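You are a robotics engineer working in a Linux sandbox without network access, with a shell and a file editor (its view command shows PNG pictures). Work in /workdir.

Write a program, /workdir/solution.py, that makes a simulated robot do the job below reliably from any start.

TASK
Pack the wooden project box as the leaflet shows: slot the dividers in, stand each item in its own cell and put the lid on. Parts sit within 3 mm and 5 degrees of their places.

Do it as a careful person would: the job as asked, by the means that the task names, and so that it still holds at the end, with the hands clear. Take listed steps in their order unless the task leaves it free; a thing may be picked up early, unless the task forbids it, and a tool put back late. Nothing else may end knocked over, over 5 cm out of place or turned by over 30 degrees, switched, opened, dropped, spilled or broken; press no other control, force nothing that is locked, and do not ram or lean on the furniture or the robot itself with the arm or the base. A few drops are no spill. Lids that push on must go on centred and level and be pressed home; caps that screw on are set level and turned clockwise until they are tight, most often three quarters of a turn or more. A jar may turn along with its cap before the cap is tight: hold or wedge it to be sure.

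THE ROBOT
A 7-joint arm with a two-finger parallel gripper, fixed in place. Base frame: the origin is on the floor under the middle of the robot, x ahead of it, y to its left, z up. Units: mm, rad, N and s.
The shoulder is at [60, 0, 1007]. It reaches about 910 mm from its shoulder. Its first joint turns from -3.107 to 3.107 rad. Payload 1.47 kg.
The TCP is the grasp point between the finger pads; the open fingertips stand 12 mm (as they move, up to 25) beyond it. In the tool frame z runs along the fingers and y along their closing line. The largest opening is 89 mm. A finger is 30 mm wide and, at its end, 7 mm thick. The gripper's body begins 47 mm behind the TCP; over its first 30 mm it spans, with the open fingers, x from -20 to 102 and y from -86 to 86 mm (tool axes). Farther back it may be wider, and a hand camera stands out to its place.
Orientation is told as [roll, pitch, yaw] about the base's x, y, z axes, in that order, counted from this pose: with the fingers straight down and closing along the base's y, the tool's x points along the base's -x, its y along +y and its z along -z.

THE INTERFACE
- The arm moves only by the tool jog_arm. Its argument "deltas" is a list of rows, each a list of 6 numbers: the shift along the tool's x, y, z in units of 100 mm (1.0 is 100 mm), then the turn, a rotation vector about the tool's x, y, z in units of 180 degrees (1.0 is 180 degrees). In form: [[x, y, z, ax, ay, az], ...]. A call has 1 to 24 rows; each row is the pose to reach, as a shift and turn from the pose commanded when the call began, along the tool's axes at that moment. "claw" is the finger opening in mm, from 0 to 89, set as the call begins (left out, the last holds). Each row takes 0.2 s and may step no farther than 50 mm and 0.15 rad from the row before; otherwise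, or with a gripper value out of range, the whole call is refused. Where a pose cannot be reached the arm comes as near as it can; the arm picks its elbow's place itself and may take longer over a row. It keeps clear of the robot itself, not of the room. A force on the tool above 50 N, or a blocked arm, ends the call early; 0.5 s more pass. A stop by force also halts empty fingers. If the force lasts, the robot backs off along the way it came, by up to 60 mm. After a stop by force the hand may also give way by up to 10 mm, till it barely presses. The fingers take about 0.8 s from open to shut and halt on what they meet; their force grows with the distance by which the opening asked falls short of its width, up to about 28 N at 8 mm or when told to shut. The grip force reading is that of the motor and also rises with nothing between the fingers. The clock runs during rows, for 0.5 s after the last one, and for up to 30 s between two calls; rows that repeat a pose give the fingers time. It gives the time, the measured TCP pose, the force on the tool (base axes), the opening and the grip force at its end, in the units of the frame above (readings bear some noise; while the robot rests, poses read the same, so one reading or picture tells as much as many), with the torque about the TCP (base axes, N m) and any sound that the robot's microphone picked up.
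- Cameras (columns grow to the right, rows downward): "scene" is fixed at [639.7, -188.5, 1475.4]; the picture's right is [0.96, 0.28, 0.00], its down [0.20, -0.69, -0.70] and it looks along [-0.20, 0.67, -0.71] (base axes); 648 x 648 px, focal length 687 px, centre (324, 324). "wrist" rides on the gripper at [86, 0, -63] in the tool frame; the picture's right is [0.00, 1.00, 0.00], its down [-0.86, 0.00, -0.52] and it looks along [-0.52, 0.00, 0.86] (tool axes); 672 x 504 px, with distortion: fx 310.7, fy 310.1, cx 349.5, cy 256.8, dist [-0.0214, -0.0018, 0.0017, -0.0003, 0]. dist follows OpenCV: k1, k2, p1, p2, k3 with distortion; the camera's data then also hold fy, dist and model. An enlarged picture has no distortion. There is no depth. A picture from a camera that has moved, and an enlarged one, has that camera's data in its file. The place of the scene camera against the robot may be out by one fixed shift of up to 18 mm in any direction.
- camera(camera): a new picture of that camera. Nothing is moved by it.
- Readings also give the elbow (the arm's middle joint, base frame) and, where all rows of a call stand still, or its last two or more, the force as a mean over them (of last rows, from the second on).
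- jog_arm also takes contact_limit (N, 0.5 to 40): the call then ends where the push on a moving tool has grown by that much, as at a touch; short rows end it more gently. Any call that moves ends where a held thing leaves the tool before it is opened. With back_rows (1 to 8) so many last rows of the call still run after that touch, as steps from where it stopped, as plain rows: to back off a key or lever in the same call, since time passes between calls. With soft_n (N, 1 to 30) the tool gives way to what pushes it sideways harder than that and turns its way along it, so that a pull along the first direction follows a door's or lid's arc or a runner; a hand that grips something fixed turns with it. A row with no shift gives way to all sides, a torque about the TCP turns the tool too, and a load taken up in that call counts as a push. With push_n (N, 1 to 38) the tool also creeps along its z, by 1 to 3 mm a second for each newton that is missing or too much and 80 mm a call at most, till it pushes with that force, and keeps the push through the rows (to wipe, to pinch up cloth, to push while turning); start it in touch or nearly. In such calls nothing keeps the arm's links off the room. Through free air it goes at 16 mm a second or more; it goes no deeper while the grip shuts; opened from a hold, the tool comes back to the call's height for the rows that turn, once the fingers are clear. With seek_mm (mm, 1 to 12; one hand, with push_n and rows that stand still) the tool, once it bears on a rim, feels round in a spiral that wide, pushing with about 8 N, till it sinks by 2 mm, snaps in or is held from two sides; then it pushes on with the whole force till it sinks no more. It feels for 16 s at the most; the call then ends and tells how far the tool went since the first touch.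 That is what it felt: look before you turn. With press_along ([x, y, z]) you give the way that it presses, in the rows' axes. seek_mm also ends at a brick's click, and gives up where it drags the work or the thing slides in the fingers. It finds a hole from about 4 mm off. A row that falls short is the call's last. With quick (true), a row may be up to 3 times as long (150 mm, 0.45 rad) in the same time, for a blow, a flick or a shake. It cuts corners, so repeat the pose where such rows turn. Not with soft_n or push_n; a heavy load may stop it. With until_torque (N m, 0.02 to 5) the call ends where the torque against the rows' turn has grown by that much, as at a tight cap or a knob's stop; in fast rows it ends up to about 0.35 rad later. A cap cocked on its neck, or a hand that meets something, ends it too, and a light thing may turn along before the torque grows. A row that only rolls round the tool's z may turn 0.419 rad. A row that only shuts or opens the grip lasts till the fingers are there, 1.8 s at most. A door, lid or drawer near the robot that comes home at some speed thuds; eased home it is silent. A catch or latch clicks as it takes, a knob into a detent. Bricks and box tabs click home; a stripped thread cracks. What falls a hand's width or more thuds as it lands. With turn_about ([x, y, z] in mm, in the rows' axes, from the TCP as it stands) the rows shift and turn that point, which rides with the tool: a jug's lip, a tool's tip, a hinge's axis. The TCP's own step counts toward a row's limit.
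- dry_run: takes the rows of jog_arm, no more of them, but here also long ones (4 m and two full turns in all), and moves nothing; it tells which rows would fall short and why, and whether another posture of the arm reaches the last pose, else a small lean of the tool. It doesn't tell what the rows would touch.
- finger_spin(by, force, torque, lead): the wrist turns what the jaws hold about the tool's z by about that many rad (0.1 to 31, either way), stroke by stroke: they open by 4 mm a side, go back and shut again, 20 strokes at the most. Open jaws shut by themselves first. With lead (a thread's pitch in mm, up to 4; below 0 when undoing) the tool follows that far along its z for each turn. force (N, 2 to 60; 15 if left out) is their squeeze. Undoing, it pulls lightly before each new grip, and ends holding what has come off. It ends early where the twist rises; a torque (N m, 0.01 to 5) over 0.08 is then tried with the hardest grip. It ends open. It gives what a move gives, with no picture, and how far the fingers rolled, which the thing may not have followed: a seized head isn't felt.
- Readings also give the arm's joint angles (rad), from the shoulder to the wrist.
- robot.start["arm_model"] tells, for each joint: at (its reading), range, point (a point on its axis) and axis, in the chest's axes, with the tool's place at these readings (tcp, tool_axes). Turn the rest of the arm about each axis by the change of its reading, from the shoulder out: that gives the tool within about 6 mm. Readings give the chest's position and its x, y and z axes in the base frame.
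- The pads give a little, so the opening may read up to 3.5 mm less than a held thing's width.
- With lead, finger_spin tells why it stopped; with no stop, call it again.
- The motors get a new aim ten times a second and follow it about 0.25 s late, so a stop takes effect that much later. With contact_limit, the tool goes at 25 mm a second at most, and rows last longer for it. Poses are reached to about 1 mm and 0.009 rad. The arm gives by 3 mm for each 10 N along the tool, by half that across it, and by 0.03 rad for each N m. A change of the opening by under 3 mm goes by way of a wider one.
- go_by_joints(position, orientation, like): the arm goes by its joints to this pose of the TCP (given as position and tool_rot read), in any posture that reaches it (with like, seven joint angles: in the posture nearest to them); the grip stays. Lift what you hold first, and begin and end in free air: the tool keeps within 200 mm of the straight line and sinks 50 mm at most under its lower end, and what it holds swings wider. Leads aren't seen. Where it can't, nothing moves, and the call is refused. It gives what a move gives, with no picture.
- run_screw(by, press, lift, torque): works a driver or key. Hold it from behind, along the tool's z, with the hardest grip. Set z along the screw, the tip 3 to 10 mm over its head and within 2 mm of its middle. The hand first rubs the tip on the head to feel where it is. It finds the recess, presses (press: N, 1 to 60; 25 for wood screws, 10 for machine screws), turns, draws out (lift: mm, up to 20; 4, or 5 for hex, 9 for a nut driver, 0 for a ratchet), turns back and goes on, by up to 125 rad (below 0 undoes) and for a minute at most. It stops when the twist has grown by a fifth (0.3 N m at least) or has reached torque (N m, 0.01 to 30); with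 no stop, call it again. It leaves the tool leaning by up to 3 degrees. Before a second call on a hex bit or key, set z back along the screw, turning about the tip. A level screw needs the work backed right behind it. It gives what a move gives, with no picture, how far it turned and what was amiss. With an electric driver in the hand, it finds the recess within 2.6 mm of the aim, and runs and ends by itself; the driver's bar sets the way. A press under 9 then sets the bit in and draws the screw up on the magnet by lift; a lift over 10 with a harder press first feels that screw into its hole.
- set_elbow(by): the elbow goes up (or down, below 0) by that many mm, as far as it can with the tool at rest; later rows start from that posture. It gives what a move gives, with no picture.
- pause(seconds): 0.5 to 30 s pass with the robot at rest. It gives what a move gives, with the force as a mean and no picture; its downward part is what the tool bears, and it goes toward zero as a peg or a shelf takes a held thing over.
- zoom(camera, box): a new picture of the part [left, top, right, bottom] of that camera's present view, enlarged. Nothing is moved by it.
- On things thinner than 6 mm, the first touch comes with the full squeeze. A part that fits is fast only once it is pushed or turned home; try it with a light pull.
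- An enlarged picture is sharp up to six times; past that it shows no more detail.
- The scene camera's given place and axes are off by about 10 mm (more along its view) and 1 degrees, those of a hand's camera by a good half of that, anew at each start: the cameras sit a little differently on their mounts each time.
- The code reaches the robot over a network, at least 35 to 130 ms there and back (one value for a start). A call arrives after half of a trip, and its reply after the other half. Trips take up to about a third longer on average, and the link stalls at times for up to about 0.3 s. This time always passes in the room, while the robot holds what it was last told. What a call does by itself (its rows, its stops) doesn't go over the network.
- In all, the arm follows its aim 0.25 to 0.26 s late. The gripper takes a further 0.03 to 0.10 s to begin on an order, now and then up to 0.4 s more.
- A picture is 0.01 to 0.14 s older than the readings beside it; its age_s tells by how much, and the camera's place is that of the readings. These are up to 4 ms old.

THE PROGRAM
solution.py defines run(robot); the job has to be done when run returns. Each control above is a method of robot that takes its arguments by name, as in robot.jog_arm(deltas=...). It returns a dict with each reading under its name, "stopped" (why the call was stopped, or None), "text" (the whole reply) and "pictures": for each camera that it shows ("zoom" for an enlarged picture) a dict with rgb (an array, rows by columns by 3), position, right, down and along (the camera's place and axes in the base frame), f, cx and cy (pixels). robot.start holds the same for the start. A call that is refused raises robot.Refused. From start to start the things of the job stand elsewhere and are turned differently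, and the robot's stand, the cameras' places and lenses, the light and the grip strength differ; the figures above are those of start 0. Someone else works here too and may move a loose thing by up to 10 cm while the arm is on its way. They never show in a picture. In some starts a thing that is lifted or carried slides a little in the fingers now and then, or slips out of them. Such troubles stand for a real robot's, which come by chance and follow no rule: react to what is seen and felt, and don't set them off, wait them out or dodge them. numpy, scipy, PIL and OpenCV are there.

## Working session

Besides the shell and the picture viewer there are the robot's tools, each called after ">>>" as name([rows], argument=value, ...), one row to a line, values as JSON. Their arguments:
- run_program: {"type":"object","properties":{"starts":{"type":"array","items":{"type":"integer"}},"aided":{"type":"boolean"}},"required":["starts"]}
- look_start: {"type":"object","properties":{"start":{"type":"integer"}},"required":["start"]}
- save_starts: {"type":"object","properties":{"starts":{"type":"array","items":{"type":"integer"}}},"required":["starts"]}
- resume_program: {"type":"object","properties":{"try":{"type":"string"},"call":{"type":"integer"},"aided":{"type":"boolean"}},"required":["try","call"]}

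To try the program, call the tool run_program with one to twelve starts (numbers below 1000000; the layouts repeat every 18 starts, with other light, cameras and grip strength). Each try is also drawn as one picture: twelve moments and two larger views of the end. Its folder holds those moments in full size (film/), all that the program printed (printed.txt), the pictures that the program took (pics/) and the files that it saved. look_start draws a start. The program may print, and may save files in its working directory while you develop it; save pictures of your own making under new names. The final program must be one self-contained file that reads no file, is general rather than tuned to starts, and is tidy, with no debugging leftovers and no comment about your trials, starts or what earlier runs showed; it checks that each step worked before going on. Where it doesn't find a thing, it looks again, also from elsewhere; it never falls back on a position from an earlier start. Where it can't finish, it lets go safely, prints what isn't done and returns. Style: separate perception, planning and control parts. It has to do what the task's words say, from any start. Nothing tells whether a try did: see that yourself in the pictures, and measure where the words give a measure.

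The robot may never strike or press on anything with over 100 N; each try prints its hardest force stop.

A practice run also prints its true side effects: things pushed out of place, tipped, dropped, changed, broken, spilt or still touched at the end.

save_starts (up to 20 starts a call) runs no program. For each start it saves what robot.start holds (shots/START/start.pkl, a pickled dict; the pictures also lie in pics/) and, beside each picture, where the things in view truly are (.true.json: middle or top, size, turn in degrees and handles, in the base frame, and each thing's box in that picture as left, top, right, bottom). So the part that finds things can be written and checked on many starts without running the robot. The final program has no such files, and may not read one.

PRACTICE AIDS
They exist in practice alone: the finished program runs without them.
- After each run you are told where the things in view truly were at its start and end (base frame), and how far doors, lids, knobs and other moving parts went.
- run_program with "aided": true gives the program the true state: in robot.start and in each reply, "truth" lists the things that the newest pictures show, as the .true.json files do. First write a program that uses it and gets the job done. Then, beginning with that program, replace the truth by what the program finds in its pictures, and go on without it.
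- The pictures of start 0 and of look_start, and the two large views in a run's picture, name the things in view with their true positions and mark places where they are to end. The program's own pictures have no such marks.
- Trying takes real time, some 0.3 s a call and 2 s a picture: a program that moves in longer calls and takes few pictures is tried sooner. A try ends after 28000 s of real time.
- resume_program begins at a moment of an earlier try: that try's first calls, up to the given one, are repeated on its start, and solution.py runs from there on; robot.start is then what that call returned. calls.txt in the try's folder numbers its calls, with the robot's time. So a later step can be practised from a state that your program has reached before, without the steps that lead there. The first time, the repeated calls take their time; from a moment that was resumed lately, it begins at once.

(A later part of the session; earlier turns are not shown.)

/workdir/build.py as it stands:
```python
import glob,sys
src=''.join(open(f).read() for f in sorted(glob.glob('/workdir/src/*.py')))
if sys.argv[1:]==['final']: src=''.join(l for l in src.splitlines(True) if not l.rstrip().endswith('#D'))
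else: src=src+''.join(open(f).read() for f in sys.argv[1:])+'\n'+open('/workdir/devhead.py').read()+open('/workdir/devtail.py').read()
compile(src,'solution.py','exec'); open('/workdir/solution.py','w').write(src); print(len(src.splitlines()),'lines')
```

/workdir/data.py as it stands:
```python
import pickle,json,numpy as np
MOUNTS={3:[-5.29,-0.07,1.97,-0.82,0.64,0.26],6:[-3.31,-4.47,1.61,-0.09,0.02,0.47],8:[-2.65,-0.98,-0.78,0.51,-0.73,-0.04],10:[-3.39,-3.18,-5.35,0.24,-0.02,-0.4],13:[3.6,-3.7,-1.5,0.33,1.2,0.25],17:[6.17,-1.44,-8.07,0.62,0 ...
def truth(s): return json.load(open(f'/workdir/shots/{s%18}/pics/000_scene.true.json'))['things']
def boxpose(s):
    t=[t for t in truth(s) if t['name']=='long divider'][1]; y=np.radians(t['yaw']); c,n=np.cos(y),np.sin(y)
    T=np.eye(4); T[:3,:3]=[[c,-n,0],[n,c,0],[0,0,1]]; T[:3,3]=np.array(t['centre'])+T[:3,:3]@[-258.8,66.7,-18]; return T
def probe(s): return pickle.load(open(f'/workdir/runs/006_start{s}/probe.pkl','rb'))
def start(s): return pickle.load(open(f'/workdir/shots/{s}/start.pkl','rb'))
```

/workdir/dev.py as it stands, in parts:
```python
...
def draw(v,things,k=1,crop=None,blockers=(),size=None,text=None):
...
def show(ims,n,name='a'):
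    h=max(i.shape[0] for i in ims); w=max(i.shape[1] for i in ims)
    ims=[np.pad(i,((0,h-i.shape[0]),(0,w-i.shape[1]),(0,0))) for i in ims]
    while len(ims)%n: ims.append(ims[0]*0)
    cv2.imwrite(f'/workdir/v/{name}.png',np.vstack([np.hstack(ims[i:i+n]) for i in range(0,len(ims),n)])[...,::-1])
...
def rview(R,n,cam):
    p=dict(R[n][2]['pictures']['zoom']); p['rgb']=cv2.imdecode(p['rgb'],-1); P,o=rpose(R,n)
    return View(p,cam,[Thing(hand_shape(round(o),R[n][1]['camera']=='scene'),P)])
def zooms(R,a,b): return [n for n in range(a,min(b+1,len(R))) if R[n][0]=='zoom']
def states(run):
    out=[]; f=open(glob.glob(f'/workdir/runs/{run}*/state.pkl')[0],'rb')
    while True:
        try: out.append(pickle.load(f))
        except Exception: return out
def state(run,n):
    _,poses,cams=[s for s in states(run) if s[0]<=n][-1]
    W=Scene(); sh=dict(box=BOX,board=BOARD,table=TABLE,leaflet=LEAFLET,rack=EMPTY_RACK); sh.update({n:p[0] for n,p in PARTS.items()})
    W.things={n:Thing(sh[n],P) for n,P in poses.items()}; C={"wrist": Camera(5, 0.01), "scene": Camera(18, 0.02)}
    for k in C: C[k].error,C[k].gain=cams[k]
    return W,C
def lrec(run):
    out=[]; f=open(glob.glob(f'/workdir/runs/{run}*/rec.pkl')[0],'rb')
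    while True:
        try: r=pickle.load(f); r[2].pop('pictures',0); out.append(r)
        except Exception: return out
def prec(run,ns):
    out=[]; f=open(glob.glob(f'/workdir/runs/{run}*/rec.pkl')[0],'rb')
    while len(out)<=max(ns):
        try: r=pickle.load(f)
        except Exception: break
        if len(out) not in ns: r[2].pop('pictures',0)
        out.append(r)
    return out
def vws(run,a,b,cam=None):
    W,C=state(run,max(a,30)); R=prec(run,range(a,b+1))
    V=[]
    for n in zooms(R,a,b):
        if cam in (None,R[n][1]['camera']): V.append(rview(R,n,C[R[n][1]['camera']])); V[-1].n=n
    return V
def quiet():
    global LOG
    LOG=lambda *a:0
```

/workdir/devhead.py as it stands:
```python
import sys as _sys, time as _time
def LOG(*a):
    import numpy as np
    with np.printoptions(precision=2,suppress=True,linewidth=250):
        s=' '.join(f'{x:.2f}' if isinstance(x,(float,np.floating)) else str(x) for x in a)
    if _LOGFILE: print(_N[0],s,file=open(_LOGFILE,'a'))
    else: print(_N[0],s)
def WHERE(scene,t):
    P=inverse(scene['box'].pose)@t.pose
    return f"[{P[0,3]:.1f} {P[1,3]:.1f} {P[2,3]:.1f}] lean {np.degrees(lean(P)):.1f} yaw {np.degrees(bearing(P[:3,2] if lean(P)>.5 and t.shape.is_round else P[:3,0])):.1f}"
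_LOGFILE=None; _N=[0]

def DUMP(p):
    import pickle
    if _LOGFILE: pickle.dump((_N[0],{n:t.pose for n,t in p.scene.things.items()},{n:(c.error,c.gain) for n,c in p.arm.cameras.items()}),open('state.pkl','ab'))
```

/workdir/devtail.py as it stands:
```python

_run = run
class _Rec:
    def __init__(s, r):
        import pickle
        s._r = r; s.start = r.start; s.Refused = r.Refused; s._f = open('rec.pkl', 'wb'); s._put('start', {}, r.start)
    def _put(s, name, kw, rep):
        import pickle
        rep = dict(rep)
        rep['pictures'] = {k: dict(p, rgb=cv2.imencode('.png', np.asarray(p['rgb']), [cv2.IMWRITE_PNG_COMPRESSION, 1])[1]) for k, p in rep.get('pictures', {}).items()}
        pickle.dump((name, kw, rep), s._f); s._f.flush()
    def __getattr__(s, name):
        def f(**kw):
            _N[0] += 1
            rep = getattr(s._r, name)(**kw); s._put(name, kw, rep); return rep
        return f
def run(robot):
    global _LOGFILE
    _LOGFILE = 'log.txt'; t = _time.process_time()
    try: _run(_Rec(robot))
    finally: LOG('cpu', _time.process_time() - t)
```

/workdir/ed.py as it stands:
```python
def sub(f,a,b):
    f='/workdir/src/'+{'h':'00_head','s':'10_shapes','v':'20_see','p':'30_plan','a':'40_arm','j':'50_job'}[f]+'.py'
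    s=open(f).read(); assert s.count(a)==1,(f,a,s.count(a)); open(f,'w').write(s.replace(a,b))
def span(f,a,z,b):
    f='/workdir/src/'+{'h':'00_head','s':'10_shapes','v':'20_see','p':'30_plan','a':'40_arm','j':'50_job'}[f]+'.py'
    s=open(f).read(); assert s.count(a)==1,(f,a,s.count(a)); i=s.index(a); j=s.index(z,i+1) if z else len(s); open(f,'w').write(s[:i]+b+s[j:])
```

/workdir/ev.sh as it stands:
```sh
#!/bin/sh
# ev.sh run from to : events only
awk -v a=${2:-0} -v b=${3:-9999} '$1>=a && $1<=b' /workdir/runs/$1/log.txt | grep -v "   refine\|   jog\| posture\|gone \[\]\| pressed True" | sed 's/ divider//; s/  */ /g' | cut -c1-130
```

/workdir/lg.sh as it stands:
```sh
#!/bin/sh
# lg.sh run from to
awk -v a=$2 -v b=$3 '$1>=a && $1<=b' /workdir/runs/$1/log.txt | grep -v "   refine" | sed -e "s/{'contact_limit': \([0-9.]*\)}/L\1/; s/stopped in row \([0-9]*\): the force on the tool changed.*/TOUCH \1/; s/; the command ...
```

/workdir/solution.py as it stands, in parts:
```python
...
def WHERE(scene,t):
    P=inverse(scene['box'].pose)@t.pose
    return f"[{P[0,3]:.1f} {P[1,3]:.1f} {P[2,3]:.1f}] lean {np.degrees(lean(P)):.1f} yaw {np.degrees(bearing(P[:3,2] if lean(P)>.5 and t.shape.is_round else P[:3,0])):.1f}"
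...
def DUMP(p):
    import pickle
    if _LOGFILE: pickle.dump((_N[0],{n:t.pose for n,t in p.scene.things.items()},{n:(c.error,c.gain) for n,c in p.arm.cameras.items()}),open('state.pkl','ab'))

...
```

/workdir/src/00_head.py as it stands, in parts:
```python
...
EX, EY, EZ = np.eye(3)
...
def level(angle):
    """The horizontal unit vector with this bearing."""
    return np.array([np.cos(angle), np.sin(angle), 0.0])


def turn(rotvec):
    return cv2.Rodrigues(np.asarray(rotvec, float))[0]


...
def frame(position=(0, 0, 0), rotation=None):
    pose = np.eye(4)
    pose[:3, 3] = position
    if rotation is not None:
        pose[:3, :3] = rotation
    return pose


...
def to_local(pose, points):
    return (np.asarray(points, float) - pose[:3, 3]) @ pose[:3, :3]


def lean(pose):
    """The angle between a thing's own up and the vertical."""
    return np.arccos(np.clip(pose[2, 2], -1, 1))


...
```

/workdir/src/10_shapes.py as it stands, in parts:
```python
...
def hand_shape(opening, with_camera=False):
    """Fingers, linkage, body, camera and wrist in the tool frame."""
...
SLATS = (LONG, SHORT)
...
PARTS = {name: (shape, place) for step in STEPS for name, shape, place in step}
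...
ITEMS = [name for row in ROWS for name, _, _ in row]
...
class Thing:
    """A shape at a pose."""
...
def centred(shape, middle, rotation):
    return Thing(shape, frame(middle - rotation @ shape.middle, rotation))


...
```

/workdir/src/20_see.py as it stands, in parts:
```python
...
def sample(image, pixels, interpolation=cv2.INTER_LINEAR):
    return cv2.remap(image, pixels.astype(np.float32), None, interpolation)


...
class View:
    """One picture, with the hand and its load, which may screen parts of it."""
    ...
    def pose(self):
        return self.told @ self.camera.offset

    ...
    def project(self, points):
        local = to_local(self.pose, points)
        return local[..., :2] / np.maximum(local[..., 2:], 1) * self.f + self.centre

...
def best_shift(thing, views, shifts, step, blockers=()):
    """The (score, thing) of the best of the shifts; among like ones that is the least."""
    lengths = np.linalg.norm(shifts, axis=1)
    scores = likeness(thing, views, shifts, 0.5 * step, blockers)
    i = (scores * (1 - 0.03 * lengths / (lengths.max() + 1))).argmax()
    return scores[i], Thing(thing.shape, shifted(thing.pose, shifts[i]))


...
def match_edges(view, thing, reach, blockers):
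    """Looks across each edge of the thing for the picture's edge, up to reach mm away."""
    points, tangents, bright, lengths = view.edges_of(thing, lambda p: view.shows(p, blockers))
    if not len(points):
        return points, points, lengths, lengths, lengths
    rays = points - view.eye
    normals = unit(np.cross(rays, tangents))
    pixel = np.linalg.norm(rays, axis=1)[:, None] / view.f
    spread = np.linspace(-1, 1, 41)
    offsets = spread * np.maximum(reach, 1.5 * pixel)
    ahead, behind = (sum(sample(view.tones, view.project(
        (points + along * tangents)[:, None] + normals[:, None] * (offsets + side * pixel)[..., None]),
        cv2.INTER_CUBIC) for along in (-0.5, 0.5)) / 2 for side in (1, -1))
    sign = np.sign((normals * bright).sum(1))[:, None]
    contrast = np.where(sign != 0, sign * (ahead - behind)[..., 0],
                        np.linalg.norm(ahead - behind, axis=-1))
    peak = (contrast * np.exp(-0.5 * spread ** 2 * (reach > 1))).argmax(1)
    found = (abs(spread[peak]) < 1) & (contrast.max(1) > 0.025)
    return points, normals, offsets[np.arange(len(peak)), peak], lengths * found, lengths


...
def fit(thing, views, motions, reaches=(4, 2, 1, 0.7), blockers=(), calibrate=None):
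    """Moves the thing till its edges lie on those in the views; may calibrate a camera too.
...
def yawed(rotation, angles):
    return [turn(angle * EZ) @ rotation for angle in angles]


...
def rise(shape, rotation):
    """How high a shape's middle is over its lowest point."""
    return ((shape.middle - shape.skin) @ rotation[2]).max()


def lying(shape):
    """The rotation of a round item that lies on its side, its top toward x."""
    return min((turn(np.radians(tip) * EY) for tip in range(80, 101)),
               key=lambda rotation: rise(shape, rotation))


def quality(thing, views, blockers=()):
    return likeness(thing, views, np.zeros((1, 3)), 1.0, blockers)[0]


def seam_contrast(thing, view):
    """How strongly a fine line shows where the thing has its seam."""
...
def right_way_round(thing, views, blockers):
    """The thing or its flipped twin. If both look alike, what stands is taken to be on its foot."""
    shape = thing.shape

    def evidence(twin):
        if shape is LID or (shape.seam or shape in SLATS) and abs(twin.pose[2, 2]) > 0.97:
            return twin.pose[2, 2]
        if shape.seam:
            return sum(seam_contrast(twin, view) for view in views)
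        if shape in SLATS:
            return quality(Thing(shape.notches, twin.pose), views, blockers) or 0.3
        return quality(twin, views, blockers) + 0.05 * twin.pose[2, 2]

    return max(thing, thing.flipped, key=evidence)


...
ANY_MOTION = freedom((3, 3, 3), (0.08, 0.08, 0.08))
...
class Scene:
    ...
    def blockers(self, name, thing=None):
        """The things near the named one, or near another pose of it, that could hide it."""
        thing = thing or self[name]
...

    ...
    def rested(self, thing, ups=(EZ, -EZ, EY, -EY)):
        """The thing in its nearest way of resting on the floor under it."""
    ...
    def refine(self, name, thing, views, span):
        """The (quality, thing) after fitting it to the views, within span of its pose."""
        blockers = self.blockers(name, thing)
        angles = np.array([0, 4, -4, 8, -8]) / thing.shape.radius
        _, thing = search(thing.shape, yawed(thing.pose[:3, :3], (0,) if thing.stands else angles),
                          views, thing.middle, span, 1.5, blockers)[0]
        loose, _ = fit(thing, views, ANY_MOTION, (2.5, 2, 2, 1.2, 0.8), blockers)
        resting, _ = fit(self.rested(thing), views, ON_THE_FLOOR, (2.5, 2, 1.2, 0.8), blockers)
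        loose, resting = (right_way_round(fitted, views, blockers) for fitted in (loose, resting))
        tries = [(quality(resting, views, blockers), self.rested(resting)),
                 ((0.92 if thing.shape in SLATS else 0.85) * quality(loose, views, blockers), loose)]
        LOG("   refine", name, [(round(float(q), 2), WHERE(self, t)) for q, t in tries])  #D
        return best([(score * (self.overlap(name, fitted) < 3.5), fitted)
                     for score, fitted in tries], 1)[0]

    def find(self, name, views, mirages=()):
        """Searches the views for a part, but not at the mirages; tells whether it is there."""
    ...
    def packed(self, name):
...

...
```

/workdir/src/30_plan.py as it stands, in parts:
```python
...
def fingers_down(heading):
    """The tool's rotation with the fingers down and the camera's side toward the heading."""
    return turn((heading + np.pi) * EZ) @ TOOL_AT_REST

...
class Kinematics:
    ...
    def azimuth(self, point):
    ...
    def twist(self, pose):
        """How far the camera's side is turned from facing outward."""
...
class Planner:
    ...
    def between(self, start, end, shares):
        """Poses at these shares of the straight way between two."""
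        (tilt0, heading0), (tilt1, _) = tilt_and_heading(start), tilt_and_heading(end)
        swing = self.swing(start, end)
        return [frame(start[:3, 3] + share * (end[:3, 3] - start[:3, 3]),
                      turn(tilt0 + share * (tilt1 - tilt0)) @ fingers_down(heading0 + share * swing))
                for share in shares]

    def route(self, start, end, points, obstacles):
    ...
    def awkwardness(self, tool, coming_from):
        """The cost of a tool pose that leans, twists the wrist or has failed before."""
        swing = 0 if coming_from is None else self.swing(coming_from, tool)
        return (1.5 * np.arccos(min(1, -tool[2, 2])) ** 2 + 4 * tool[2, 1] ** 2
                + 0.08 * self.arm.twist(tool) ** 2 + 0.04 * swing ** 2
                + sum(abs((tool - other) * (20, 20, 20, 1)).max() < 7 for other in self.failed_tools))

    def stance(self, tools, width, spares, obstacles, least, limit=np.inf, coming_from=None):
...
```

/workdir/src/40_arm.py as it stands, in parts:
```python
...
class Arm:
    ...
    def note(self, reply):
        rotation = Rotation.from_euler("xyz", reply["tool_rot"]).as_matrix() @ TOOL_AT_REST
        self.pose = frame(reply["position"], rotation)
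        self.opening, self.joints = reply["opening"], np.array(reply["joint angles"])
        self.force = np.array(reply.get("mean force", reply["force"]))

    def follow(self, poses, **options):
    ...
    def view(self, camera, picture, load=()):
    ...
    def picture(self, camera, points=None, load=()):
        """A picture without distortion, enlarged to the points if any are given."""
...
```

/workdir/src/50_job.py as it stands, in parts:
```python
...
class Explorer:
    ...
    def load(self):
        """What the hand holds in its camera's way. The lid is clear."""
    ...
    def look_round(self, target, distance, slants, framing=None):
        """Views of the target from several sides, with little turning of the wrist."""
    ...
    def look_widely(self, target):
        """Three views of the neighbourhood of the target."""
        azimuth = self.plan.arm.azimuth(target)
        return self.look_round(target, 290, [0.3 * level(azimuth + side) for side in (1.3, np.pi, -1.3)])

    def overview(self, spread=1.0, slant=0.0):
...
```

```bash
cd /workdir && sh ev.sh 014_start17 262 355 | cut -c1-115; sh lg.sh 014_start17 280 290 | grep jog| cut -c1-150;  sh lg.sh 014_start17 310 316 | grep jog| cut -c1-150; cat > k.py <<'E'
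from dev import *
R=lrec('014_start17'); W,C=state('014_start17',300); B=W['box'].pose; last=None
for n in range(262,345):
    for x in R[n][2].get('truth') or []:
        if x['name'].startswith('waxed') and (x['tilt'] or to_local(B,x['centre'])[0]>110):
            s=(to_local(B,x['centre']).round().tolist(),x['tilt'])
            if s!=last: print(n,s,end='; ')
            last=s
E
python3 k.py
```

```text
262 grip green spool 34.40 34.00
264 DROP green spool 0.05 [-281.3 31.7 87.1] lean 0.2 yaw 45.5
267 TROUBLE green spool it slipped out of the fingers
271 find green spool 0.47 [-241.9 66.4 17.9] lean 91.0 yaw -140.4
275 confirm green spool 2 0.48 [-245.8 70.0 17.9] lean 91.0 yaw -133.2
275 move green spool w 34.00 tilt 51.00 40.00 cost 3.46 to [129.1 -152.3 0.0] lean 0.0 yaw 25.0
279 grip green spool 35.50 34.00
284 stand [ 0.34 -0.1 1.36]
287 confirm green spool 1 0.27 [131.9 -155.1 1.1] lean 4.8 yaw 25.1
291 confirm green spool 2 0.30 [125.1 -155.2 55.7] lean 180.0 yaw -59.9
297 find green spool 0.52 [147.1 -146.8 17.9] lean 91.0 yaw -153.7
303 confirm green spool 3 0.67 [147.2 -146.5 17.9] lean 91.0 yaw -153.8
305 move green spool w 34.00 tilt 41.00 50.00 cost 3.45 to [129.1 -152.3 0.0] lean 0.0 yaw 25.0
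309 grip green spool 35.30 34.00
313 stand [0.08 0.03 6.23]
316 confirm green spool 1 0.68 [122.3 -154.7 55.7] lean 180.0 yaw -54.3
322 confirm green spool 3 0.81 [128.6 -153.3 55.7] lean 180.0 yaw -47.4
322 move green spool w 34.00 tilt 60.00 29.00 cost 3.71 to [-330.7 -126.1 17.9] lean 91.0 yaw -4.3
327 grip green spool 34.90 34.00
331 stand [-0.02 -0.13 0.6 ]
339 confirm green spool 3 0.81 [-331.8 -131.4 17.9] lean 91.0 yaw -4.9
339 move green spool w 34.00 tilt 41.00 50.00 cost 3.34 to [-302.9 -128.2 0.0] lean 0.0 yaw -155.0
343 grip green spool 34.90 34.00
347 stand [-0.24 0.35 0.61]
350 confirm green spool 1 0.77 [-302.7 -128.8 0.0] lean 0.0 yaw -155.0
354 confirm green spool 2 0.84 [-302.8 -128.5 0.0] lean 0.0 yaw -155.0
354 move green spool w 34.00 tilt 0.00 0.00 cost 0.72 to [-26.0 0.0 5.0] lean 0.0 yaw 140.0
280 jog 645.00 6 [241.5 695.7 864.5] err [0.5 0.1 -0.2] [-2. 0. 1.] F [0.1 0.3 0.1] [0.01, 0.0, 0.0] w 35.50 28.30 
281 jog 650.60 24 [406.6 269.9 910.6] err [0.2 -0.1 0.5] [-1. 2. 2.] F [-0.3 0.2 -0.7] [-0.02, 0.01, -0.03] w 35.50 27.90 
282 jog 652.00 4 [406.7 270.3 878.1] err [0.3 0.3 -0.2] [-1. 2. 2.] F [-0.3 0.1 -0.7] [0.01, -0.03, -0.03] w 35.50 27.90 
283 jog 656.10 18 L4 [406.4 269.8 797.9] err [0. -0.2 -0.4] [-1. 2. 2.] F [-0.6 -0.4 0.1] [0.0, 0.0, -0.02] w 35.50 27.40 
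284 jog 657.60 10 L2.5 [406.7 269.9 794.7] err [0.3 -0.1 0.1] [-1. 2. 2.] F [0.5 -0.8 -0.1] [0.0, 0.01, 0.0] w 35.50 28.10 TOUCH 5
285 jog 659.00 3 [406.7 270. 794.7] err [0.3 -0. 0.1] [-1. 2. 2.] F [0.09 0.19 0.12] [0.01, 0.03, -0.01] w 44.00 0.00 
286 jog 660.80 6 [405.7 270.3 879.5] err [-0.7 0.3 -0.1] [-1. 0. 0.] F [-0.3 -0.4 -0.3] [0.0, -0.02, 0.04] w 44.00 0.10 
288 jog 665.20 18 [333.8 310.4 853.5] err [-0.2 0.7 -0.1] [0. -5. -3.] F [0.7 0.9 0.] [-0.01, 0.0, -0.03] w 89.00 0.10 
290 jog 668.30 12 [377.8 262.3 878.] err [-0.5 0.4 -0.2] [-3. -3. 5.] F [-0.5 0.6 0.2] [0.0, 0.01, -0.02] w 89.00 0.00 
310 jog 721.80 6 [361.6 282.5 866.9] err [-0.1 -0.1 -0.3] [1. 1. -4.] F [-0.2 0.5 -0.5] [-0.02, 0.0, 0.01] w 35.30 27.70 
311 jog 725.80 17 [408.8 269.5 885.] err [-0.1 0.4 -0.2] [-0. -1. 1.] F [0. -0.3 0.7] [0.0, -0.01, -0.02] w 35.30 27.30 
312 jog 729.90 18 L4 [409. 269.2 806.4] err [0.1 0.1 1.2] [0. 1. 1.] F [-0.1 -1. 2.9] [-0.05, 0.06, -0.01] w 35.30 27.70 
313 jog 731.00 10 L2.5 [409. 269.1 806.4] err [0.1 0. 1.2] [-0. -1. 1.] F [0. -1. 1.] [0.01, 0.01, -0.01] w 35.30 27.90 TOUCH 3
314 jog 732.40 3 [408.9 269.1 806.5] err [-0. 0. 1.3] [-0. -1. 1.] F [0.3 0.02 0.25] [-0.01, 0.0, 0.0] w 44.10 0.10 
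315 jog 734.10 6 [409.3 268.8 891.1] err [0.4 -0.3 0.9] [-0. -1. 1.] F [-0.5 -0.1 -0.3] [0.01, 0.01, 0.05] w 44.50 0.10 
265 ([-264.0, 50.0, 32.0], 43); 280 ([-264.0, 50.0, 117.0], 43); 281 ([143.0, -147.0, 144.0], 134); 282 ([143.0, -147.0, 112.0], 134); 283 ([143.0, -147.0, 31.0], 134); 284 ([143.0, -147.0, 28.0], 134); 285 ([127.0, -157.0, 17.0], 91); 309 ([127.0, -157.0, 18.0], 91); 310 ([127.0, -157.0, 102.0], 91); 311 ([129.0, -152.0, 107.0], 178); 312 ([130.0, -152.0, 28.0], 178); 314 ([128.0, -152.0, 28.0], 180); 328 ([128.0, -153.0, 114.0], 180); 329 ([-303.0, -129.0, 103.0], 91); 330 ([-303.0, -129.0, 23.0], 91); 331 ([-304.0, -128.0, 18.0], 91); 332 ([-304.0, -132.0, 17.0], 90); 333 ([-304.0, -134.0, 17.0], 90); 344 ([-305.0, -134.0, 102.0], 90); 
```

```bash
cd /workdir && cat > e.py <<'E'
from ed import *
sub('v','''    return max(thing, thing.flipped, key=evidence)
''','''    flipped = thing.flipped
    if shape.is_round and not shape.seam and abs(thing.pose[2, 2]) < 0.97:
        _, flipped = best_shift(flipped, views, np.outer(range(-7, 8), thing.pose[:3, 2]), 1, blockers)
    return max(thing, flipped, key=evidence)
''')
E
python3 e.py; cat > k.py <<'E'
from dev import *
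run='014_start17'; n='green spool'
ims=[]
for a,b in ((272,275),(298,303)):
    W,C=state(run,b); V=vws(run,a,b); t=W[n]; s,u=W.refine(n,t,V,12)
    ims+=[draw(v,[u],crop=(t.middle,60),size=380,text=str(v.n)) for v in V]
show(ims,5)
E
python3 k.py
```

```text
0    refine green spool [(0.48, '[-245.8 70.0 17.9] lean 91.0 yaw -133.1'), (0.41, '[-244.7 71.0 22.4] lean 93.5 yaw -133.1')]
0    refine green spool [(0.67, '[100.8 -169.4 17.9] lean 91.0 yaw 26.2'), (0.71, '[101.8 -168.9 17.2] lean 91.5 yaw 26.4')]
```

View /workdir/v/a.png

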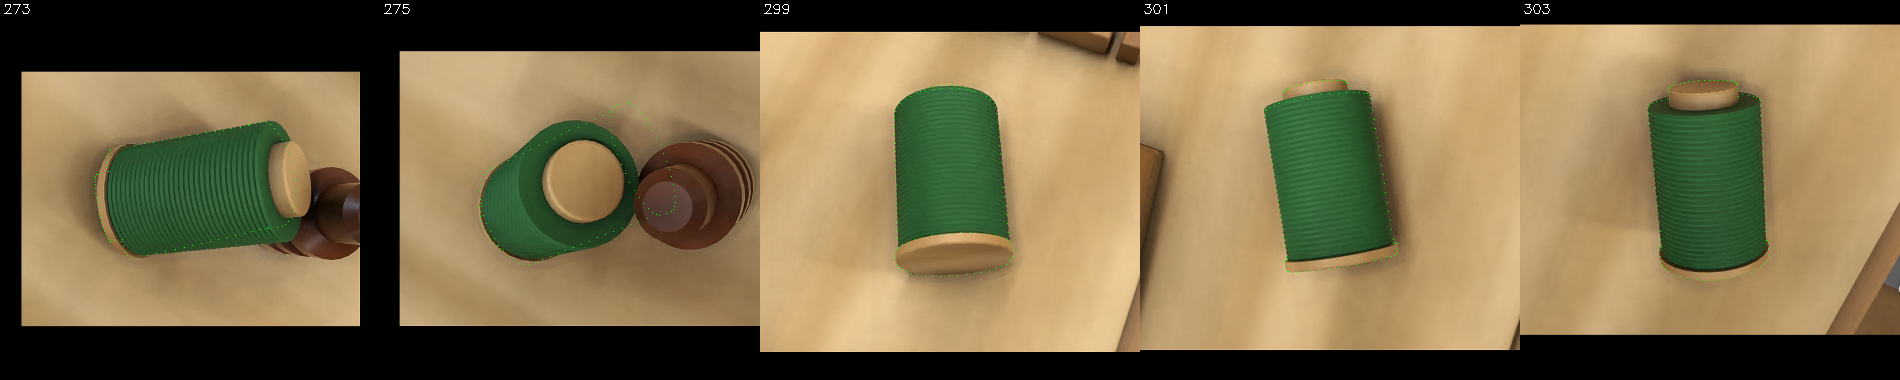

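```bash
cd /workdir && cat > ly.py <<'E'
"""margins of end discrimination for lying items in aided runs"""
from dev import *
import re
quiet()
out=[]
for run in '014_start3 014_start4 014_start6 014_start10 014_start17'.split():
    for l in open(f'runs/{run}/log.txt'):
        m=re.match(r'(\d+) confirm (.*?) ([23]) ([\d.]+) \[(.*)\] lean ([\d.]+) yaw ([-\d.]+)',l)
        if not m or 'divider' in m[2] or m[2]=='lid' or not 25<float(m[6])<155 or float(m[4])<.42: continue
        b=int(m[1]); k=int(m[3]); W,C=state(run,b); V=vws(run,b-2*k-2,b)[-k:]; sh=PARTS[m[2]][0]
        P=W['box'].pose@frame([float(x) for x in m[5].split()],turn(np.radians(float(m[7]))*EZ)@turn(np.radians(float(m[6]))*EY))
        out.append((run,b,m[2],P,[(dict(rgb=v.rgb,f=v.f,cx=v.centre[0]+.5,cy=v.centre[1]+.5,position=v.told[:3,3],right=v.told[:3,0],down=v.told[:3,1],along=v.told[:3,2]),v.screens[0].pose) for v in V]))
pickle.dump(out,open('v/lying.pkl','wb')); print(len(out))
E
python3 ly.py; cat > k.py <<'E'
from dev import *
quiet()
for run,b,n,P,pics in pickle.load(open('v/lying.pkl','rb')):
    W,C=state(run,b); V=[View(p,C['wrist'],[Thing(hand_shape(89),H)]) for p,H in pics]; t=Thing(PARTS[n][0],P); B=W.blockers(n,t)
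    if t.shape.seam: print(run,b,n,[[round(float(seam_contrast(x,v)),3) for v in V] for x in (t,t.flipped)]); continue
    _,f=best_shift(t.flipped,V,np.outer(range(-7,8),t.pose[:3,2]),1,B)
    q=[quality(x,V,B) for x in (t,f)]+[quality(fit(x,V,ANY_MOTION,(2,1.2,0.8),B)[0],V,B) for x in (t,f)]
    print(run,b,n,round(np.degrees(lean(P))),np.array(q))
E
python3 k.py
```

```text
20
014_start3 159 orange bottle 90 [0.7  0.36 0.71 0.34]
014_start3 328 beeswax stick [[0.012, 0.011], [0.004, 0.0]]
014_start4 172 red bottle 72 [0.67 0.31 0.66 0.29]
014_start4 256 blue bottle 34 [0.8  0.42 0.8  0.46]
014_start4 365 teal spool 136 [0.73 0.68 0.73 0.68]
014_start4 404 teal spool 91 [0.8  0.47 0.8  0.49]
014_start6 326 purple spool 91 [0.84 0.66 0.84 0.66]
014_start6 341 purple spool 91 [0.84 0.66 0.84 0.66]
014_start6 496 rivet tin [[0.039, 0.099, 0.15], [0.005, 0.003, 0.003]]
014_start10 178 black bottle 90 [0.7  0.35 0.73 0.42]
014_start10 194 black bottle 90 [0.79 0.45 0.8  0.43]
014_start10 255 green spool 90 [0.58 0.44 0.82 0.44]
014_start10 318 teal spool 27 [0.1  0.22 0.1  0.22]
014_start17 167 orange bottle 41 [0.71 0.31 0.71 0.33]
014_start17 199 blue bottle 65 [0.75 0.45 0.76 0.48]
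014_start17 275 green spool 91 [0.48 0.37 0.46 0.39]
014_start17 303 green spool 91 [0.67 0.67 0.67 0.83]
014_start17 339 green spool 91 [0.82 0.67 0.82 0.68]
014_start17 430 beeswax stick [[0.012, 0.016], [0.001, 0.002]]
014_start17 446 beeswax stick [[0.01, 0.016, 0.01], [0.002, 0.0, 0.001]]
```

```bash
cd /workdir && cat > e.py <<'E'
from ed import *
sub('v','''        _, flipped = best_shift(flipped, views, np.outer(range(-7, 8), thing.pose[:3, 2]), 1, blockers)
''','''        _, flipped = best_shift(flipped, views, np.outer(range(-7, 8), thing.pose[:3, 2]), 1,
                                blockers)
        flipped, _ = fit(flipped, views, ANY_MOTION, (2, 1.2, 0.8), blockers)
''')
E
python3 e.py; cat > k.py <<'E'
from dev import *
for run,b,n,P,pics in pickle.load(open('v/lying.pkl','rb')):
    if b not in (303,255,326,365): continue
    W,C=state(run,b); V=[View(p,C['wrist'],[Thing(hand_shape(89),H)]) for p,H in pics]; t=Thing(PARTS[n][0],P); W.refine(n,t,V,12); W.refine(n,t.flipped,V,12)
E
python3 k.py; for s in 1 3 4 6 10 17; do echo "== $s"; sh ev.sh 014_start$s | awk '/DROP|TROUBLE.*slipped/{f=1} f&&/ find /{print} / move /{f=0}' | cut -c1-90; done
```

```text
0    refine teal spool [(0.27, '[-44.5 31.4 60.7] lean 180.0 yaw -145.8'), (0.58, '[-57.8 21.7 52.0] lean 42.5 yaw 33.8')]
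0    refine teal spool [(0.35, '[-42.0 32.0 60.7] lean 180.0 yaw -145.8'), (0.65, '[-30.2 40.2 89.5] lean 138.5 yaw -145.9')]
0    refine purple spool [(0.84, '[-415.5 41.6 8.9] lean 91.0 yaw -176.3'), (0.71, '[-415.5 41.7 8.1] lean 90.3 yaw -176.2')]
0    refine purple spool [(0.84, '[-415.5 41.7 8.9] lean 91.0 yaw -176.2'), (0.71, '[-415.5 41.7 8.1] lean 90.3 yaw -176.2')]
0    refine green spool [(0.81, '[-191.5 -103.8 17.9] lean 91.0 yaw 66.5'), (0.69, '[-191.5 -103.8 16.7] lean 89.8 yaw 66.6')]
0    refine green spool [(0.82, '[-191.5 -103.8 17.9] lean 91.0 yaw 66.6'), (0.69, '[-191.5 -103.8 16.7] lean 89.9 yaw 66.6')]
0    refine green spool [(0.83, '[102.0 -168.8 17.9] lean 91.0 yaw 26.4'), (0.71, '[102.0 -168.8 17.3] lean 91.0 yaw 26.4')]
0    refine green spool [(0.84, '[102.0 -168.8 17.9] lean 91.0 yaw 26.4'), (0.71, '[102.0 -168.8 17.3] lean 90.9 yaw 26.4')]
== 1
156 find red bottle 0.54 [7.2 -36.1 40.1] lean 0.6 yaw 90.0
189 find orange bottle 0.63 [-290.9 -77.6 0.0] lean 0.0 yaw 89.9
255 find black bottle 0.58 [-128.7 -25.2 16.1] lean 90.0 yaw 179.9
338 find green spool 0.72 [-138.1 -72.5 0.0] lean 0.0 yaw 89.9
455 find rivet tin 0.59 [-207.9 -79.3 0.0] lean 0.0 yaw 90.0
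511 find lid 0.59 [227.9 78.6 0.0] lean 0.0 yaw -169.8
== 3
220 find black bottle 0.62 [-209.5 -3.1 0.0] lean 0.0 yaw 45.2
324 find beeswax stick 0.76 [29.8 -146.2 16.0] lean 90.0 yaw 89.7
438 find lid 0.56 [185.5 44.1 36.8] lean 30.3 yaw 114.3
== 4
66 find long 2 0.59 [259.1 -97.2 0.0] lean 0.0 yaw -0.1
168 find red bottle 0.49 [-70.3 -71.3 40.0] lean 74.5 yaw 89.5
219 find orange bottle 0.62 [-25.8 56.1 5.0] lean 0.0 yaw 44.8
252 find blue bottle 0.57 [24.4 37.3 33.4] lean 33.1 yaw 89.8
359 find teal spool 0.54 [-26.9 42.7 90.1] lean 134.8 yaw -145.7
468 find beeswax stick 0.75 [-274.4 -122.9 0.0] lean 0.0 yaw 44.8
489 find beeswax stick 0.79 [-245.9 -113.3 0.0] lean 0.0 yaw 44.8
538 find leather stamp 0.50 [-132.7 -24.3 0.0] lean 0.0 yaw 44.7
587 find cream spool 0.65 [-301.7 -90.5 0.0] lean 0.0 yaw 44.8
781 find lid 0.59 [174.5 25.1 40.8] lean 23.6 yaw -173.6
== 6
149 find red bottle 0.61 [-84.3 52.1 5.0] lean 0.0 yaw 45.0
215 find blue bottle 0.66 [-185.5 -146.8 0.0] lean 0.0 yaw 45.0
266 find black bottle 0.65 [-149.6 -111.3 0.0] lean 0.0 yaw 45.0
316 find green spool 0.73 [-27.0 -0.4 5.0] lean 0.0 yaw 45.0
374 find purple spool 0.69 [56.9 -110.8 0.0] lean 0.0 yaw 45.0
422 find edge slicker 0.61 [-120.8 -146.1 0.0] lean 0.0 yaw 45.0
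458 find beeswax stick 0.69 [-26.8 -50.9 5.0] lean 0.0 yaw 45.0
478 find rivet tin 0.40 [99.2 423.8 8.9] lean 90.0 yaw -16.1
490 find rivet tin 0.42 [-47.9 -38.0 55.3] lean 67.4 yaw 165.3
595 find lid 0.60 [187.0 28.0 37.6] lean 21.8 yaw -173.1
== 10
251 find green spool 0.56 [-169.6 -54.7 17.9] lean 91.0 yaw -113.5
312 find teal spool 0.58 [20.1 -38.1 34.9] lean 27.0 yaw 89.4
362 find edge slicker 0.56 [-149.4 -66.6 0.0] lean 0.0 yaw 89.9
409 find beeswax stick 0.71 [-275.1 -128.3 0.0] lean 0.0 yaw 89.9
430 find beeswax stick 0.69 [-128.9 -78.3 0.0] lean 0.0 yaw 89.9
461 find rivet tin 0.51 [82.5 435.1 8.9] lean 90.0 yaw -177.6
471 find rivet tin 0.36 [-209.5 157.7 17.9] lean 90.0 yaw 179.7
483 find rivet tin 0.51 [-374.4 507.1 8.9] lean 90.0 yaw -1.6
493 find rivet tin 0.40 [60.5 369.3 8.9] lean 90.0 yaw 179.6
505 find rivet tin 0.37 [-59.9 405.6 8.9] lean 90.0 yaw -22.6
== 17
161 find beeswax stick 0.65 [-406.8 -138.6 7.0] lean 90.0 yaw -179.1
161 find orange bottle 0.49 [-38.1 43.1 15.7] lean 40.8 yaw 1.4
195 find blue bottle 0.51 [-21.5 22.0 38.2] lean 74.8 yaw -91.7
271 find green spool 0.47 [-241.9 66.4 17.9] lean 91.0 yaw -140.4
383 find purple spool 0.70 [-277.9 -34.5 0.0] lean 0.0 yaw 45.0
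529 find lid 0.52 [21.2 3.3 65.2] lean 0.0 yaw -175.6
```

```bash
cd /workdir && cat > sv.py <<'E'
"""replays the survey's finds and compares with what the run found"""
import dev
from dev import *
sc={}
dev.LOG=lambda *a: a[0]=='find' and sc.__setitem__(a[1],a[2])
for run in sys.argv[1:]:
    n0=states(run)[0][0]; W,C=state(run,n0); R=prec(run,range(0,20)); zs=[n for n in zooms(R,0,19) if R[n][1]['camera']=='wrist' and R[n][1]['box'][2]-R[n][1]['box'][0]>=670][:5]
    V=[rview(R,n,C['wrist']) for n in zs]; old=dict(W.things); t=time.time(); sc.clear()
    for n in ITEMS+['lid']: W.things.pop(n,None)
    for n in reversed(PARTS):
        if n not in W.things: W.find(n,V)
    d={n:np.linalg.norm(W[n].pose[:3,3]-old[n].pose[:3,3]) if n in W.things and n in old else 999 for n in ITEMS+['lid']}
    print(run,zs,f'{time.time()-t:.0f}s min score {min(sc.values()):.2f} {min(sc,key=sc.get)}',{n:round(float(x),1) for n,x in d.items() if x>1.5},flush=True)
E
(python3 sv.py 014_start3 014_start6 014_start17 013_start2 013_start5 > v/o1.txt 2>&1 &  python3 sv.py 014_start10 014_start1 014_start4 013_start7 011_start20 > v/o2.txt 2>&1; wait); cat v/o1.txt v/o2.txt
```

```text
014_start3 [4, 6, 8, 10, 12] 28s min score 0.53 leather stamp {}
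014_start6 [4, 6, 8, 10, 12] 30s min score 0.49 orange bottle {}
014_start17 [4, 6, 8, 10, 12] 30s min score 0.54 leather stamp {'beeswax stick': 32.5}
013_start2 [4, 6, 8, 10, 12] 19s min score 0.53 orange bottle {}
013_start5 [4, 6, 8, 10, 12] 18s min score 0.50 leather stamp {}
014_start10 [4, 6, 8, 10, 12] 27s min score 0.53 leather stamp {}
014_start1 [4, 6, 8, 10, 12] 18s min score 0.49 leather stamp {}
014_start4 [4, 6, 8, 10, 12] 19s min score 0.49 edge slicker {}
013_start7 [4, 6, 8, 10, 12] 19s min score 0.54 leather stamp {}
011_start20 [4, 6, 8, 10, 12] 18s min score 0.57 leather stamp {}
```

```bash
cd /workdir && (timeout 560 python3 fd.py 013_start2 013_start3 > v/o1.txt 2>&1 & timeout 560 python3 fd.py 013_start5 013_start7 > v/o2.txt 2>&1; wait); cat v/o1.txt v/o2.txt | cut -c1-170
```

```text
013_start2 46 long divider 1 3 [array([ 49., -22.,  49.]), array([ 73., -17.,  73.]), array([104., -11., 107.])] | 0.75 err 0 8s
013_start2 114 long divider 2 3 [array([209., -79.,  54.]), array([195., -78., 106.])] | 0.65 err 4 7s
013_start2 160 short divider 1 3 [array([ 82., -59.,  72.]), array([ 66., -48.,  89.]), array([ 66., -48., 107.])] | 0.70 err 1 7s
013_start2 221 short divider 2 3 [array([139., -86.,  18.]), array([139., -86., 108.])] | 0.37 err 393 7s
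013_start2 239 short divider 2 5 [array([139., -86.,  18.])] | 0.66 err 0 10s
013_start2 283 short divider 3 3 [array([129., -70.,  18.]), array([128., -69., 108.])] | 0.70 err 1 6s
013_start3 46 long divider 1 3 [array([211., -43.,  58.]), array([189., -42., 106.])] | 0.63 err 5 7s
013_start3 74 long divider 1 3 [array([222., -25.,  10.])] | 0.76 err 0 7s
013_start3 137 long divider 2 3 [array([ -0., -25.,  22.]), array([ -0., -25., 109.])] | 0.70 err 2 7s
013_start3 161 short divider 1 3 [array([25., -1., 49.]), array([ 44., -40., 107.])] | 0.73 err 1 7s
013_start3 228 short divider 2 3 [array([52., -2., 50.]), array([ 59., -35., 108.])] | 0.72 err 1 7s
013_start3 294 short divider 3 3 [array([149., -89.,   6.]), array([131., -73., 108.])] | none
013_start3 306 short divider 3 5 [array([149., -89.,   6.])] | 0.68 err 1 11s
013_start5 44 long divider 1 3 [array([241., -50.,  11.]), array([241., -59., 106.])] | 0.60 err 2 8s
013_start5 120 long divider 2 3 [array([199., -95.,  14.]), array([192., -77., 107.])] | 0.77 err 1 7s
013_start5 182 short divider 1 3 [array([ 226., -113.,   28.]), array([ 223., -113.,  106.])] | 0.72 err 1 7s
013_start5 224 short divider 2 3 [array([22., -4., 51.]), array([ 36., -23., 111.])] | 0.67 err 1 6s
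013_start5 287 short divider 3 3 [array([153., -90.,  18.]), array([153., -90., 108.])] | 0.72 err 0 6s
013_start7 46 long divider 1 3 [array([31.,  7., 61.]), array([ 51.,   8., 109.])] | 0.74 err 1 7s
013_start7 91 long divider 2 3 [array([211., -73.,  54.]), array([204., -82., 106.])] | 0.63 err 1 7s
013_start7 137 short divider 1 3 [array([-6., -1., 55.])] | 0.69 err 1 7s
013_start7 181 short divider 2 3 [array([151., -81.,   9.]), array([ 165., -101.,  107.])] | 0.69 err 1 7s
013_start7 245 short divider 3 3 [array([69., -4., 69.]), array([ 70., -15., 109.])] | 0.76 err 5 7s
```

```bash
cd /workdir && grep " find beeswax" runs/014_start17/log.txt; sed 's/    print(run,zs/    print(WHERE(W,W["beeswax stick"]),sc["beeswax stick"],run,zs/' sv.py > k.py; python3 k.py 014_start17; python3 build.py final; awk 'length>100{print FILENAME":"FNR": "length": "$0}' solution.py; python3 - <<'E'
import ast,re,collections
s=open('/workdir/solution.py').read(); T=ast.parse(s)
words=collections.Counter(re.findall(r'[A-Za-z_]\w*',s))
for n in ast.walk(T):
    if isinstance(n,(ast.FunctionDef,ast.ClassDef)) and words[n.name]<2: print('unused',n.name)
    if isinstance(n,ast.Name) and isinstance(n.ctx,ast.Store) and words[n.id]<2: print('unused',n.id)
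    if isinstance(n,ast.Attribute) and isinstance(n.ctx,ast.Store) and len(re.findall(r'\.'+n.attr+r'\b',s))<2: print('unused attr',n.attr)
    if isinstance(n,ast.FunctionDef):
        st={x.id for x in ast.walk(n) if isinstance(x,ast.Name) and isinstance(x.ctx,ast.Store)}|{a.arg for a in n.args.args}
        ld={x.id for x in ast.walk(n) if isinstance(x,ast.Name) and isinstance(x.ctx,ast.Load)}
        if st-ld-{'_','self'}: print(n.name,st-ld-{'_','self'})
print(re.findall(r'LOG|DUMP|WHERE|#D',s))
E
```

```text
26 find beeswax stick 0.49 [-434.4 -140.7 -11.9] lean 4.5 yaw 45.1
161 find beeswax stick 0.65 [-406.8 -138.6 7.0] lean 90.0 yaw -179.1
[-407.9 -140.1 7.0] lean 90.0 yaw -179.1 0.7177029567909611 014_start17 [4, 6, 8, 10, 12] 28s min score 0.54 leather stamp {'beeswax stick': 32.5}
2241 lines
solution.py:686: 101:         """For each shift of the points: the weighted sum of a map, and the weight in the picture."""
solution.py:762: 104:         shared, whole = np.minimum(a1, b1) - np.maximum(a0, b0), np.maximum(a1, b1) - np.minimum(a0, b0)
solution.py:793: 103:         (points + along * tangents)[:, None] + normals[:, None] * (offsets + side * pixel)[..., None]),
solution.py:1114: 101:                  ((0.92 if thing.shape in SLATS else 0.85) * quality(loose, views, blockers), loose)]
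solution.py:1384: 101:                       turn(tilt0 + share * (tilt1 - tilt0)) @ fingers_down(heading0 + share * swing))
solution.py:1435: 102:                 + sum(abs((tool - other) * (20, 20, 20, 1)).max() < 7 for other in self.failed_tools))
solution.py:1514: 101:         """Into its cell, else upright to a free spot, else laid there so that it can be stood up."""
solution.py:1524: 102:         laid = [centred(shape, spot + rise(shape, rotation) * EZ, rotation).pose for spot in spots[:3]
solution.py:1525: 106:                 for rotation in yawed(lying(shape), self.arm.azimuth(spot) + np.arange(2, 7) * np.pi / 4)]
solution.py:1717: 102:             pixels = local[:, :2] / np.maximum(local[:, 2:], 1) * lens["f"] + (lens["cx"], lens["cy"])
solution.py:1818: 105:         return self.look_round(target, 290, [0.3 * level(azimuth + side) for side in (1.3, np.pi, -1.3)])
solution.py:1940: 104:         searches = [functools.partial(self.overview, *way) for way in ((1, 0), (0.6, 0.2), (1.3, -0.2))]
solution.py:2191: 104:         return [name for name in PARTS if "box" not in self.scene.things or not self.scene.packed(name)]
unused run
patches {'up'}
unused __getitem__
unused attr force
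[]
```

```bash
cd /workdir && cat > e.py <<'E'
from ed import *
sub('v','"""For each shift of the points: the weighted sum of a map, and the weight in the picture."""','"""For each shift of the points: the weighted sum of a map, and the weight in sight."""')
sub('v','''        shared, whole = np.minimum(a1, b1) - np.maximum(a0, b0), np.maximum(a1, b1) - np.minimum(a0, b0)
''','''        shared = np.minimum(a1, b1) - np.maximum(a0, b0)
        whole = np.maximum(a1, b1) - np.minimum(a0, b0)
''')
sub('v','''    ahead, behind = (sum(sample(view.tones, view.project(
        (points + along * tangents)[:, None] + normals[:, None] * (offsets + side * pixel)[..., None]),
        cv2.INTER_CUBIC) for along in (-0.5, 0.5)) / 2 for side in (1, -1))
''','''
    def tones_beside(side):
        spots = points[:, None] + normals[:, None] * (offsets + side * pixel)[..., None]
        return sum(sample(view.tones, view.project(spots + along * tangents[:, None]),
                          cv2.INTER_CUBIC) for along in (-0.5, 0.5)) / 2

    ahead, behind = tones_beside(1), tones_beside(-1)
''')
sub('v','''        tries = [(quality(resting, views, blockers), self.rested(resting)),
                 ((0.92 if thing.shape in SLATS else 0.85) * quality(loose, views, blockers), loose)]
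''','''        handicap = 0.92 if thing.shape in SLATS else 0.85
        tries = [(quality(resting, views, blockers), self.rested(resting)),
                 (handicap * quality(loose, views, blockers), loose)]
''')
sub('p','''        return [frame(start[:3, 3] + share * (end[:3, 3] - start[:3, 3]),
                      turn(tilt0 + share * (tilt1 - tilt0)) @ fingers_down(heading0 + share * swing))
                for share in shares]
''','''        return [frame(start[:3, 3] + share * (end[:3, 3] - start[:3, 3]),
                      turn(tilt0 + share * (tilt1 - tilt0)) @ fingers_down(heading + share * swing))
                for share in shares]
''')
sub('p','(tilt0, heading0), (tilt1, _)','(tilt0, heading), (tilt1, _)')
sub('p','''        return (1.5 * np.arccos(min(1, -tool[2, 2])) ** 2 + 4 * tool[2, 1] ** 2
                + 0.08 * self.arm.twist(tool) ** 2 + 0.04 * swing ** 2
                + sum(abs((tool - other) * (20, 20, 20, 1)).max() < 7 for other in self.failed_tools))
''','''        failures = sum(abs((tool - other) * (20, 20, 20, 1)).max() < 7
                       for other in self.failed_tools)
        return (1.5 * np.arccos(min(1, -tool[2, 2])) ** 2 + 4 * tool[2, 1] ** 2
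                + 0.08 * self.arm.twist(tool) ** 2 + 0.04 * swing ** 2 + failures)
''')
sub('p','"""Into its cell, else upright to a free spot, else laid there so that it can be stood up."""','"""Into its cell, else upright to a free spot, else laid there ready to be stood up."""')
sub('p','''        laid = [centred(shape, spot + rise(shape, rotation) * EZ, rotation).pose for spot in spots[:3]
                for rotation in yawed(lying(shape), self.arm.azimuth(spot) + np.arange(2, 7) * np.pi / 4)]
''','''        inward = np.radians(range(90, 271, 45))
        laid = [centred(shape, spot + rise(shape, rotation) * EZ, rotation).pose
                for spot in spots[:3]
                for rotation in yawed(lying(shape), self.arm.azimuth(spot) + inward)]
''')
sub('a','''            pixels = local[:, :2] / np.maximum(local[:, 2:], 1) * lens["f"] + (lens["cx"], lens["cy"])
            pixels = np.clip(pixels, 0, size)
''','''            pixels = local[:, :2] / np.maximum(local[:, 2:], 1) * lens["f"]
            pixels = np.clip(pixels + (lens["cx"], lens["cy"]), 0, size)
''')
sub('a','''        self.force = np.array(reply.get("mean force", reply["force"]))
''','''        self.force = np.array(reply.get("mean force", reply["force"]))  #D
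''')
sub('j','''        azimuth = self.plan.arm.azimuth(target)
        return self.look_round(target, 290, [0.3 * level(azimuth + side) for side in (1.3, np.pi, -1.3)])
''','''        sides = self.plan.arm.azimuth(target) + np.array([1.3, np.pi, -1.3])
        return self.look_round(target, 290, [0.3 * level(side) for side in sides])
''')
sub('j','''        searches = [functools.partial(self.overview, *way) for way in ((1, 0), (0.6, 0.2), (1.3, -0.2))]
''','''        searches = [functools.partial(self.overview, spread, slant)
                    for spread, slant in ((1, 0), (0.6, 0.2), (1.3, -0.2))]
''')
sub('j','''        return [name for name in PARTS if "box" not in self.scene.things or not self.scene.packed(name)]
''','''        return [name for name in PARTS if not self.scene.packed(name)]
''')
E
python3 e.py && python3 mock.py 2>&1 | tail -2 && python3 sv.py 014_start3 && python3 build.py
```

```text
move lid w 23.0 tilt 20.00000000000001 19.999999999999993 cost 0.9719554616819495 to [0.0 0.0 65.2] lean 0.0 yaw -0.0
undone []
014_start3 [4, 6, 8, 10, 12] 27s min score 0.53 leather stamp {}
2310 lines
```

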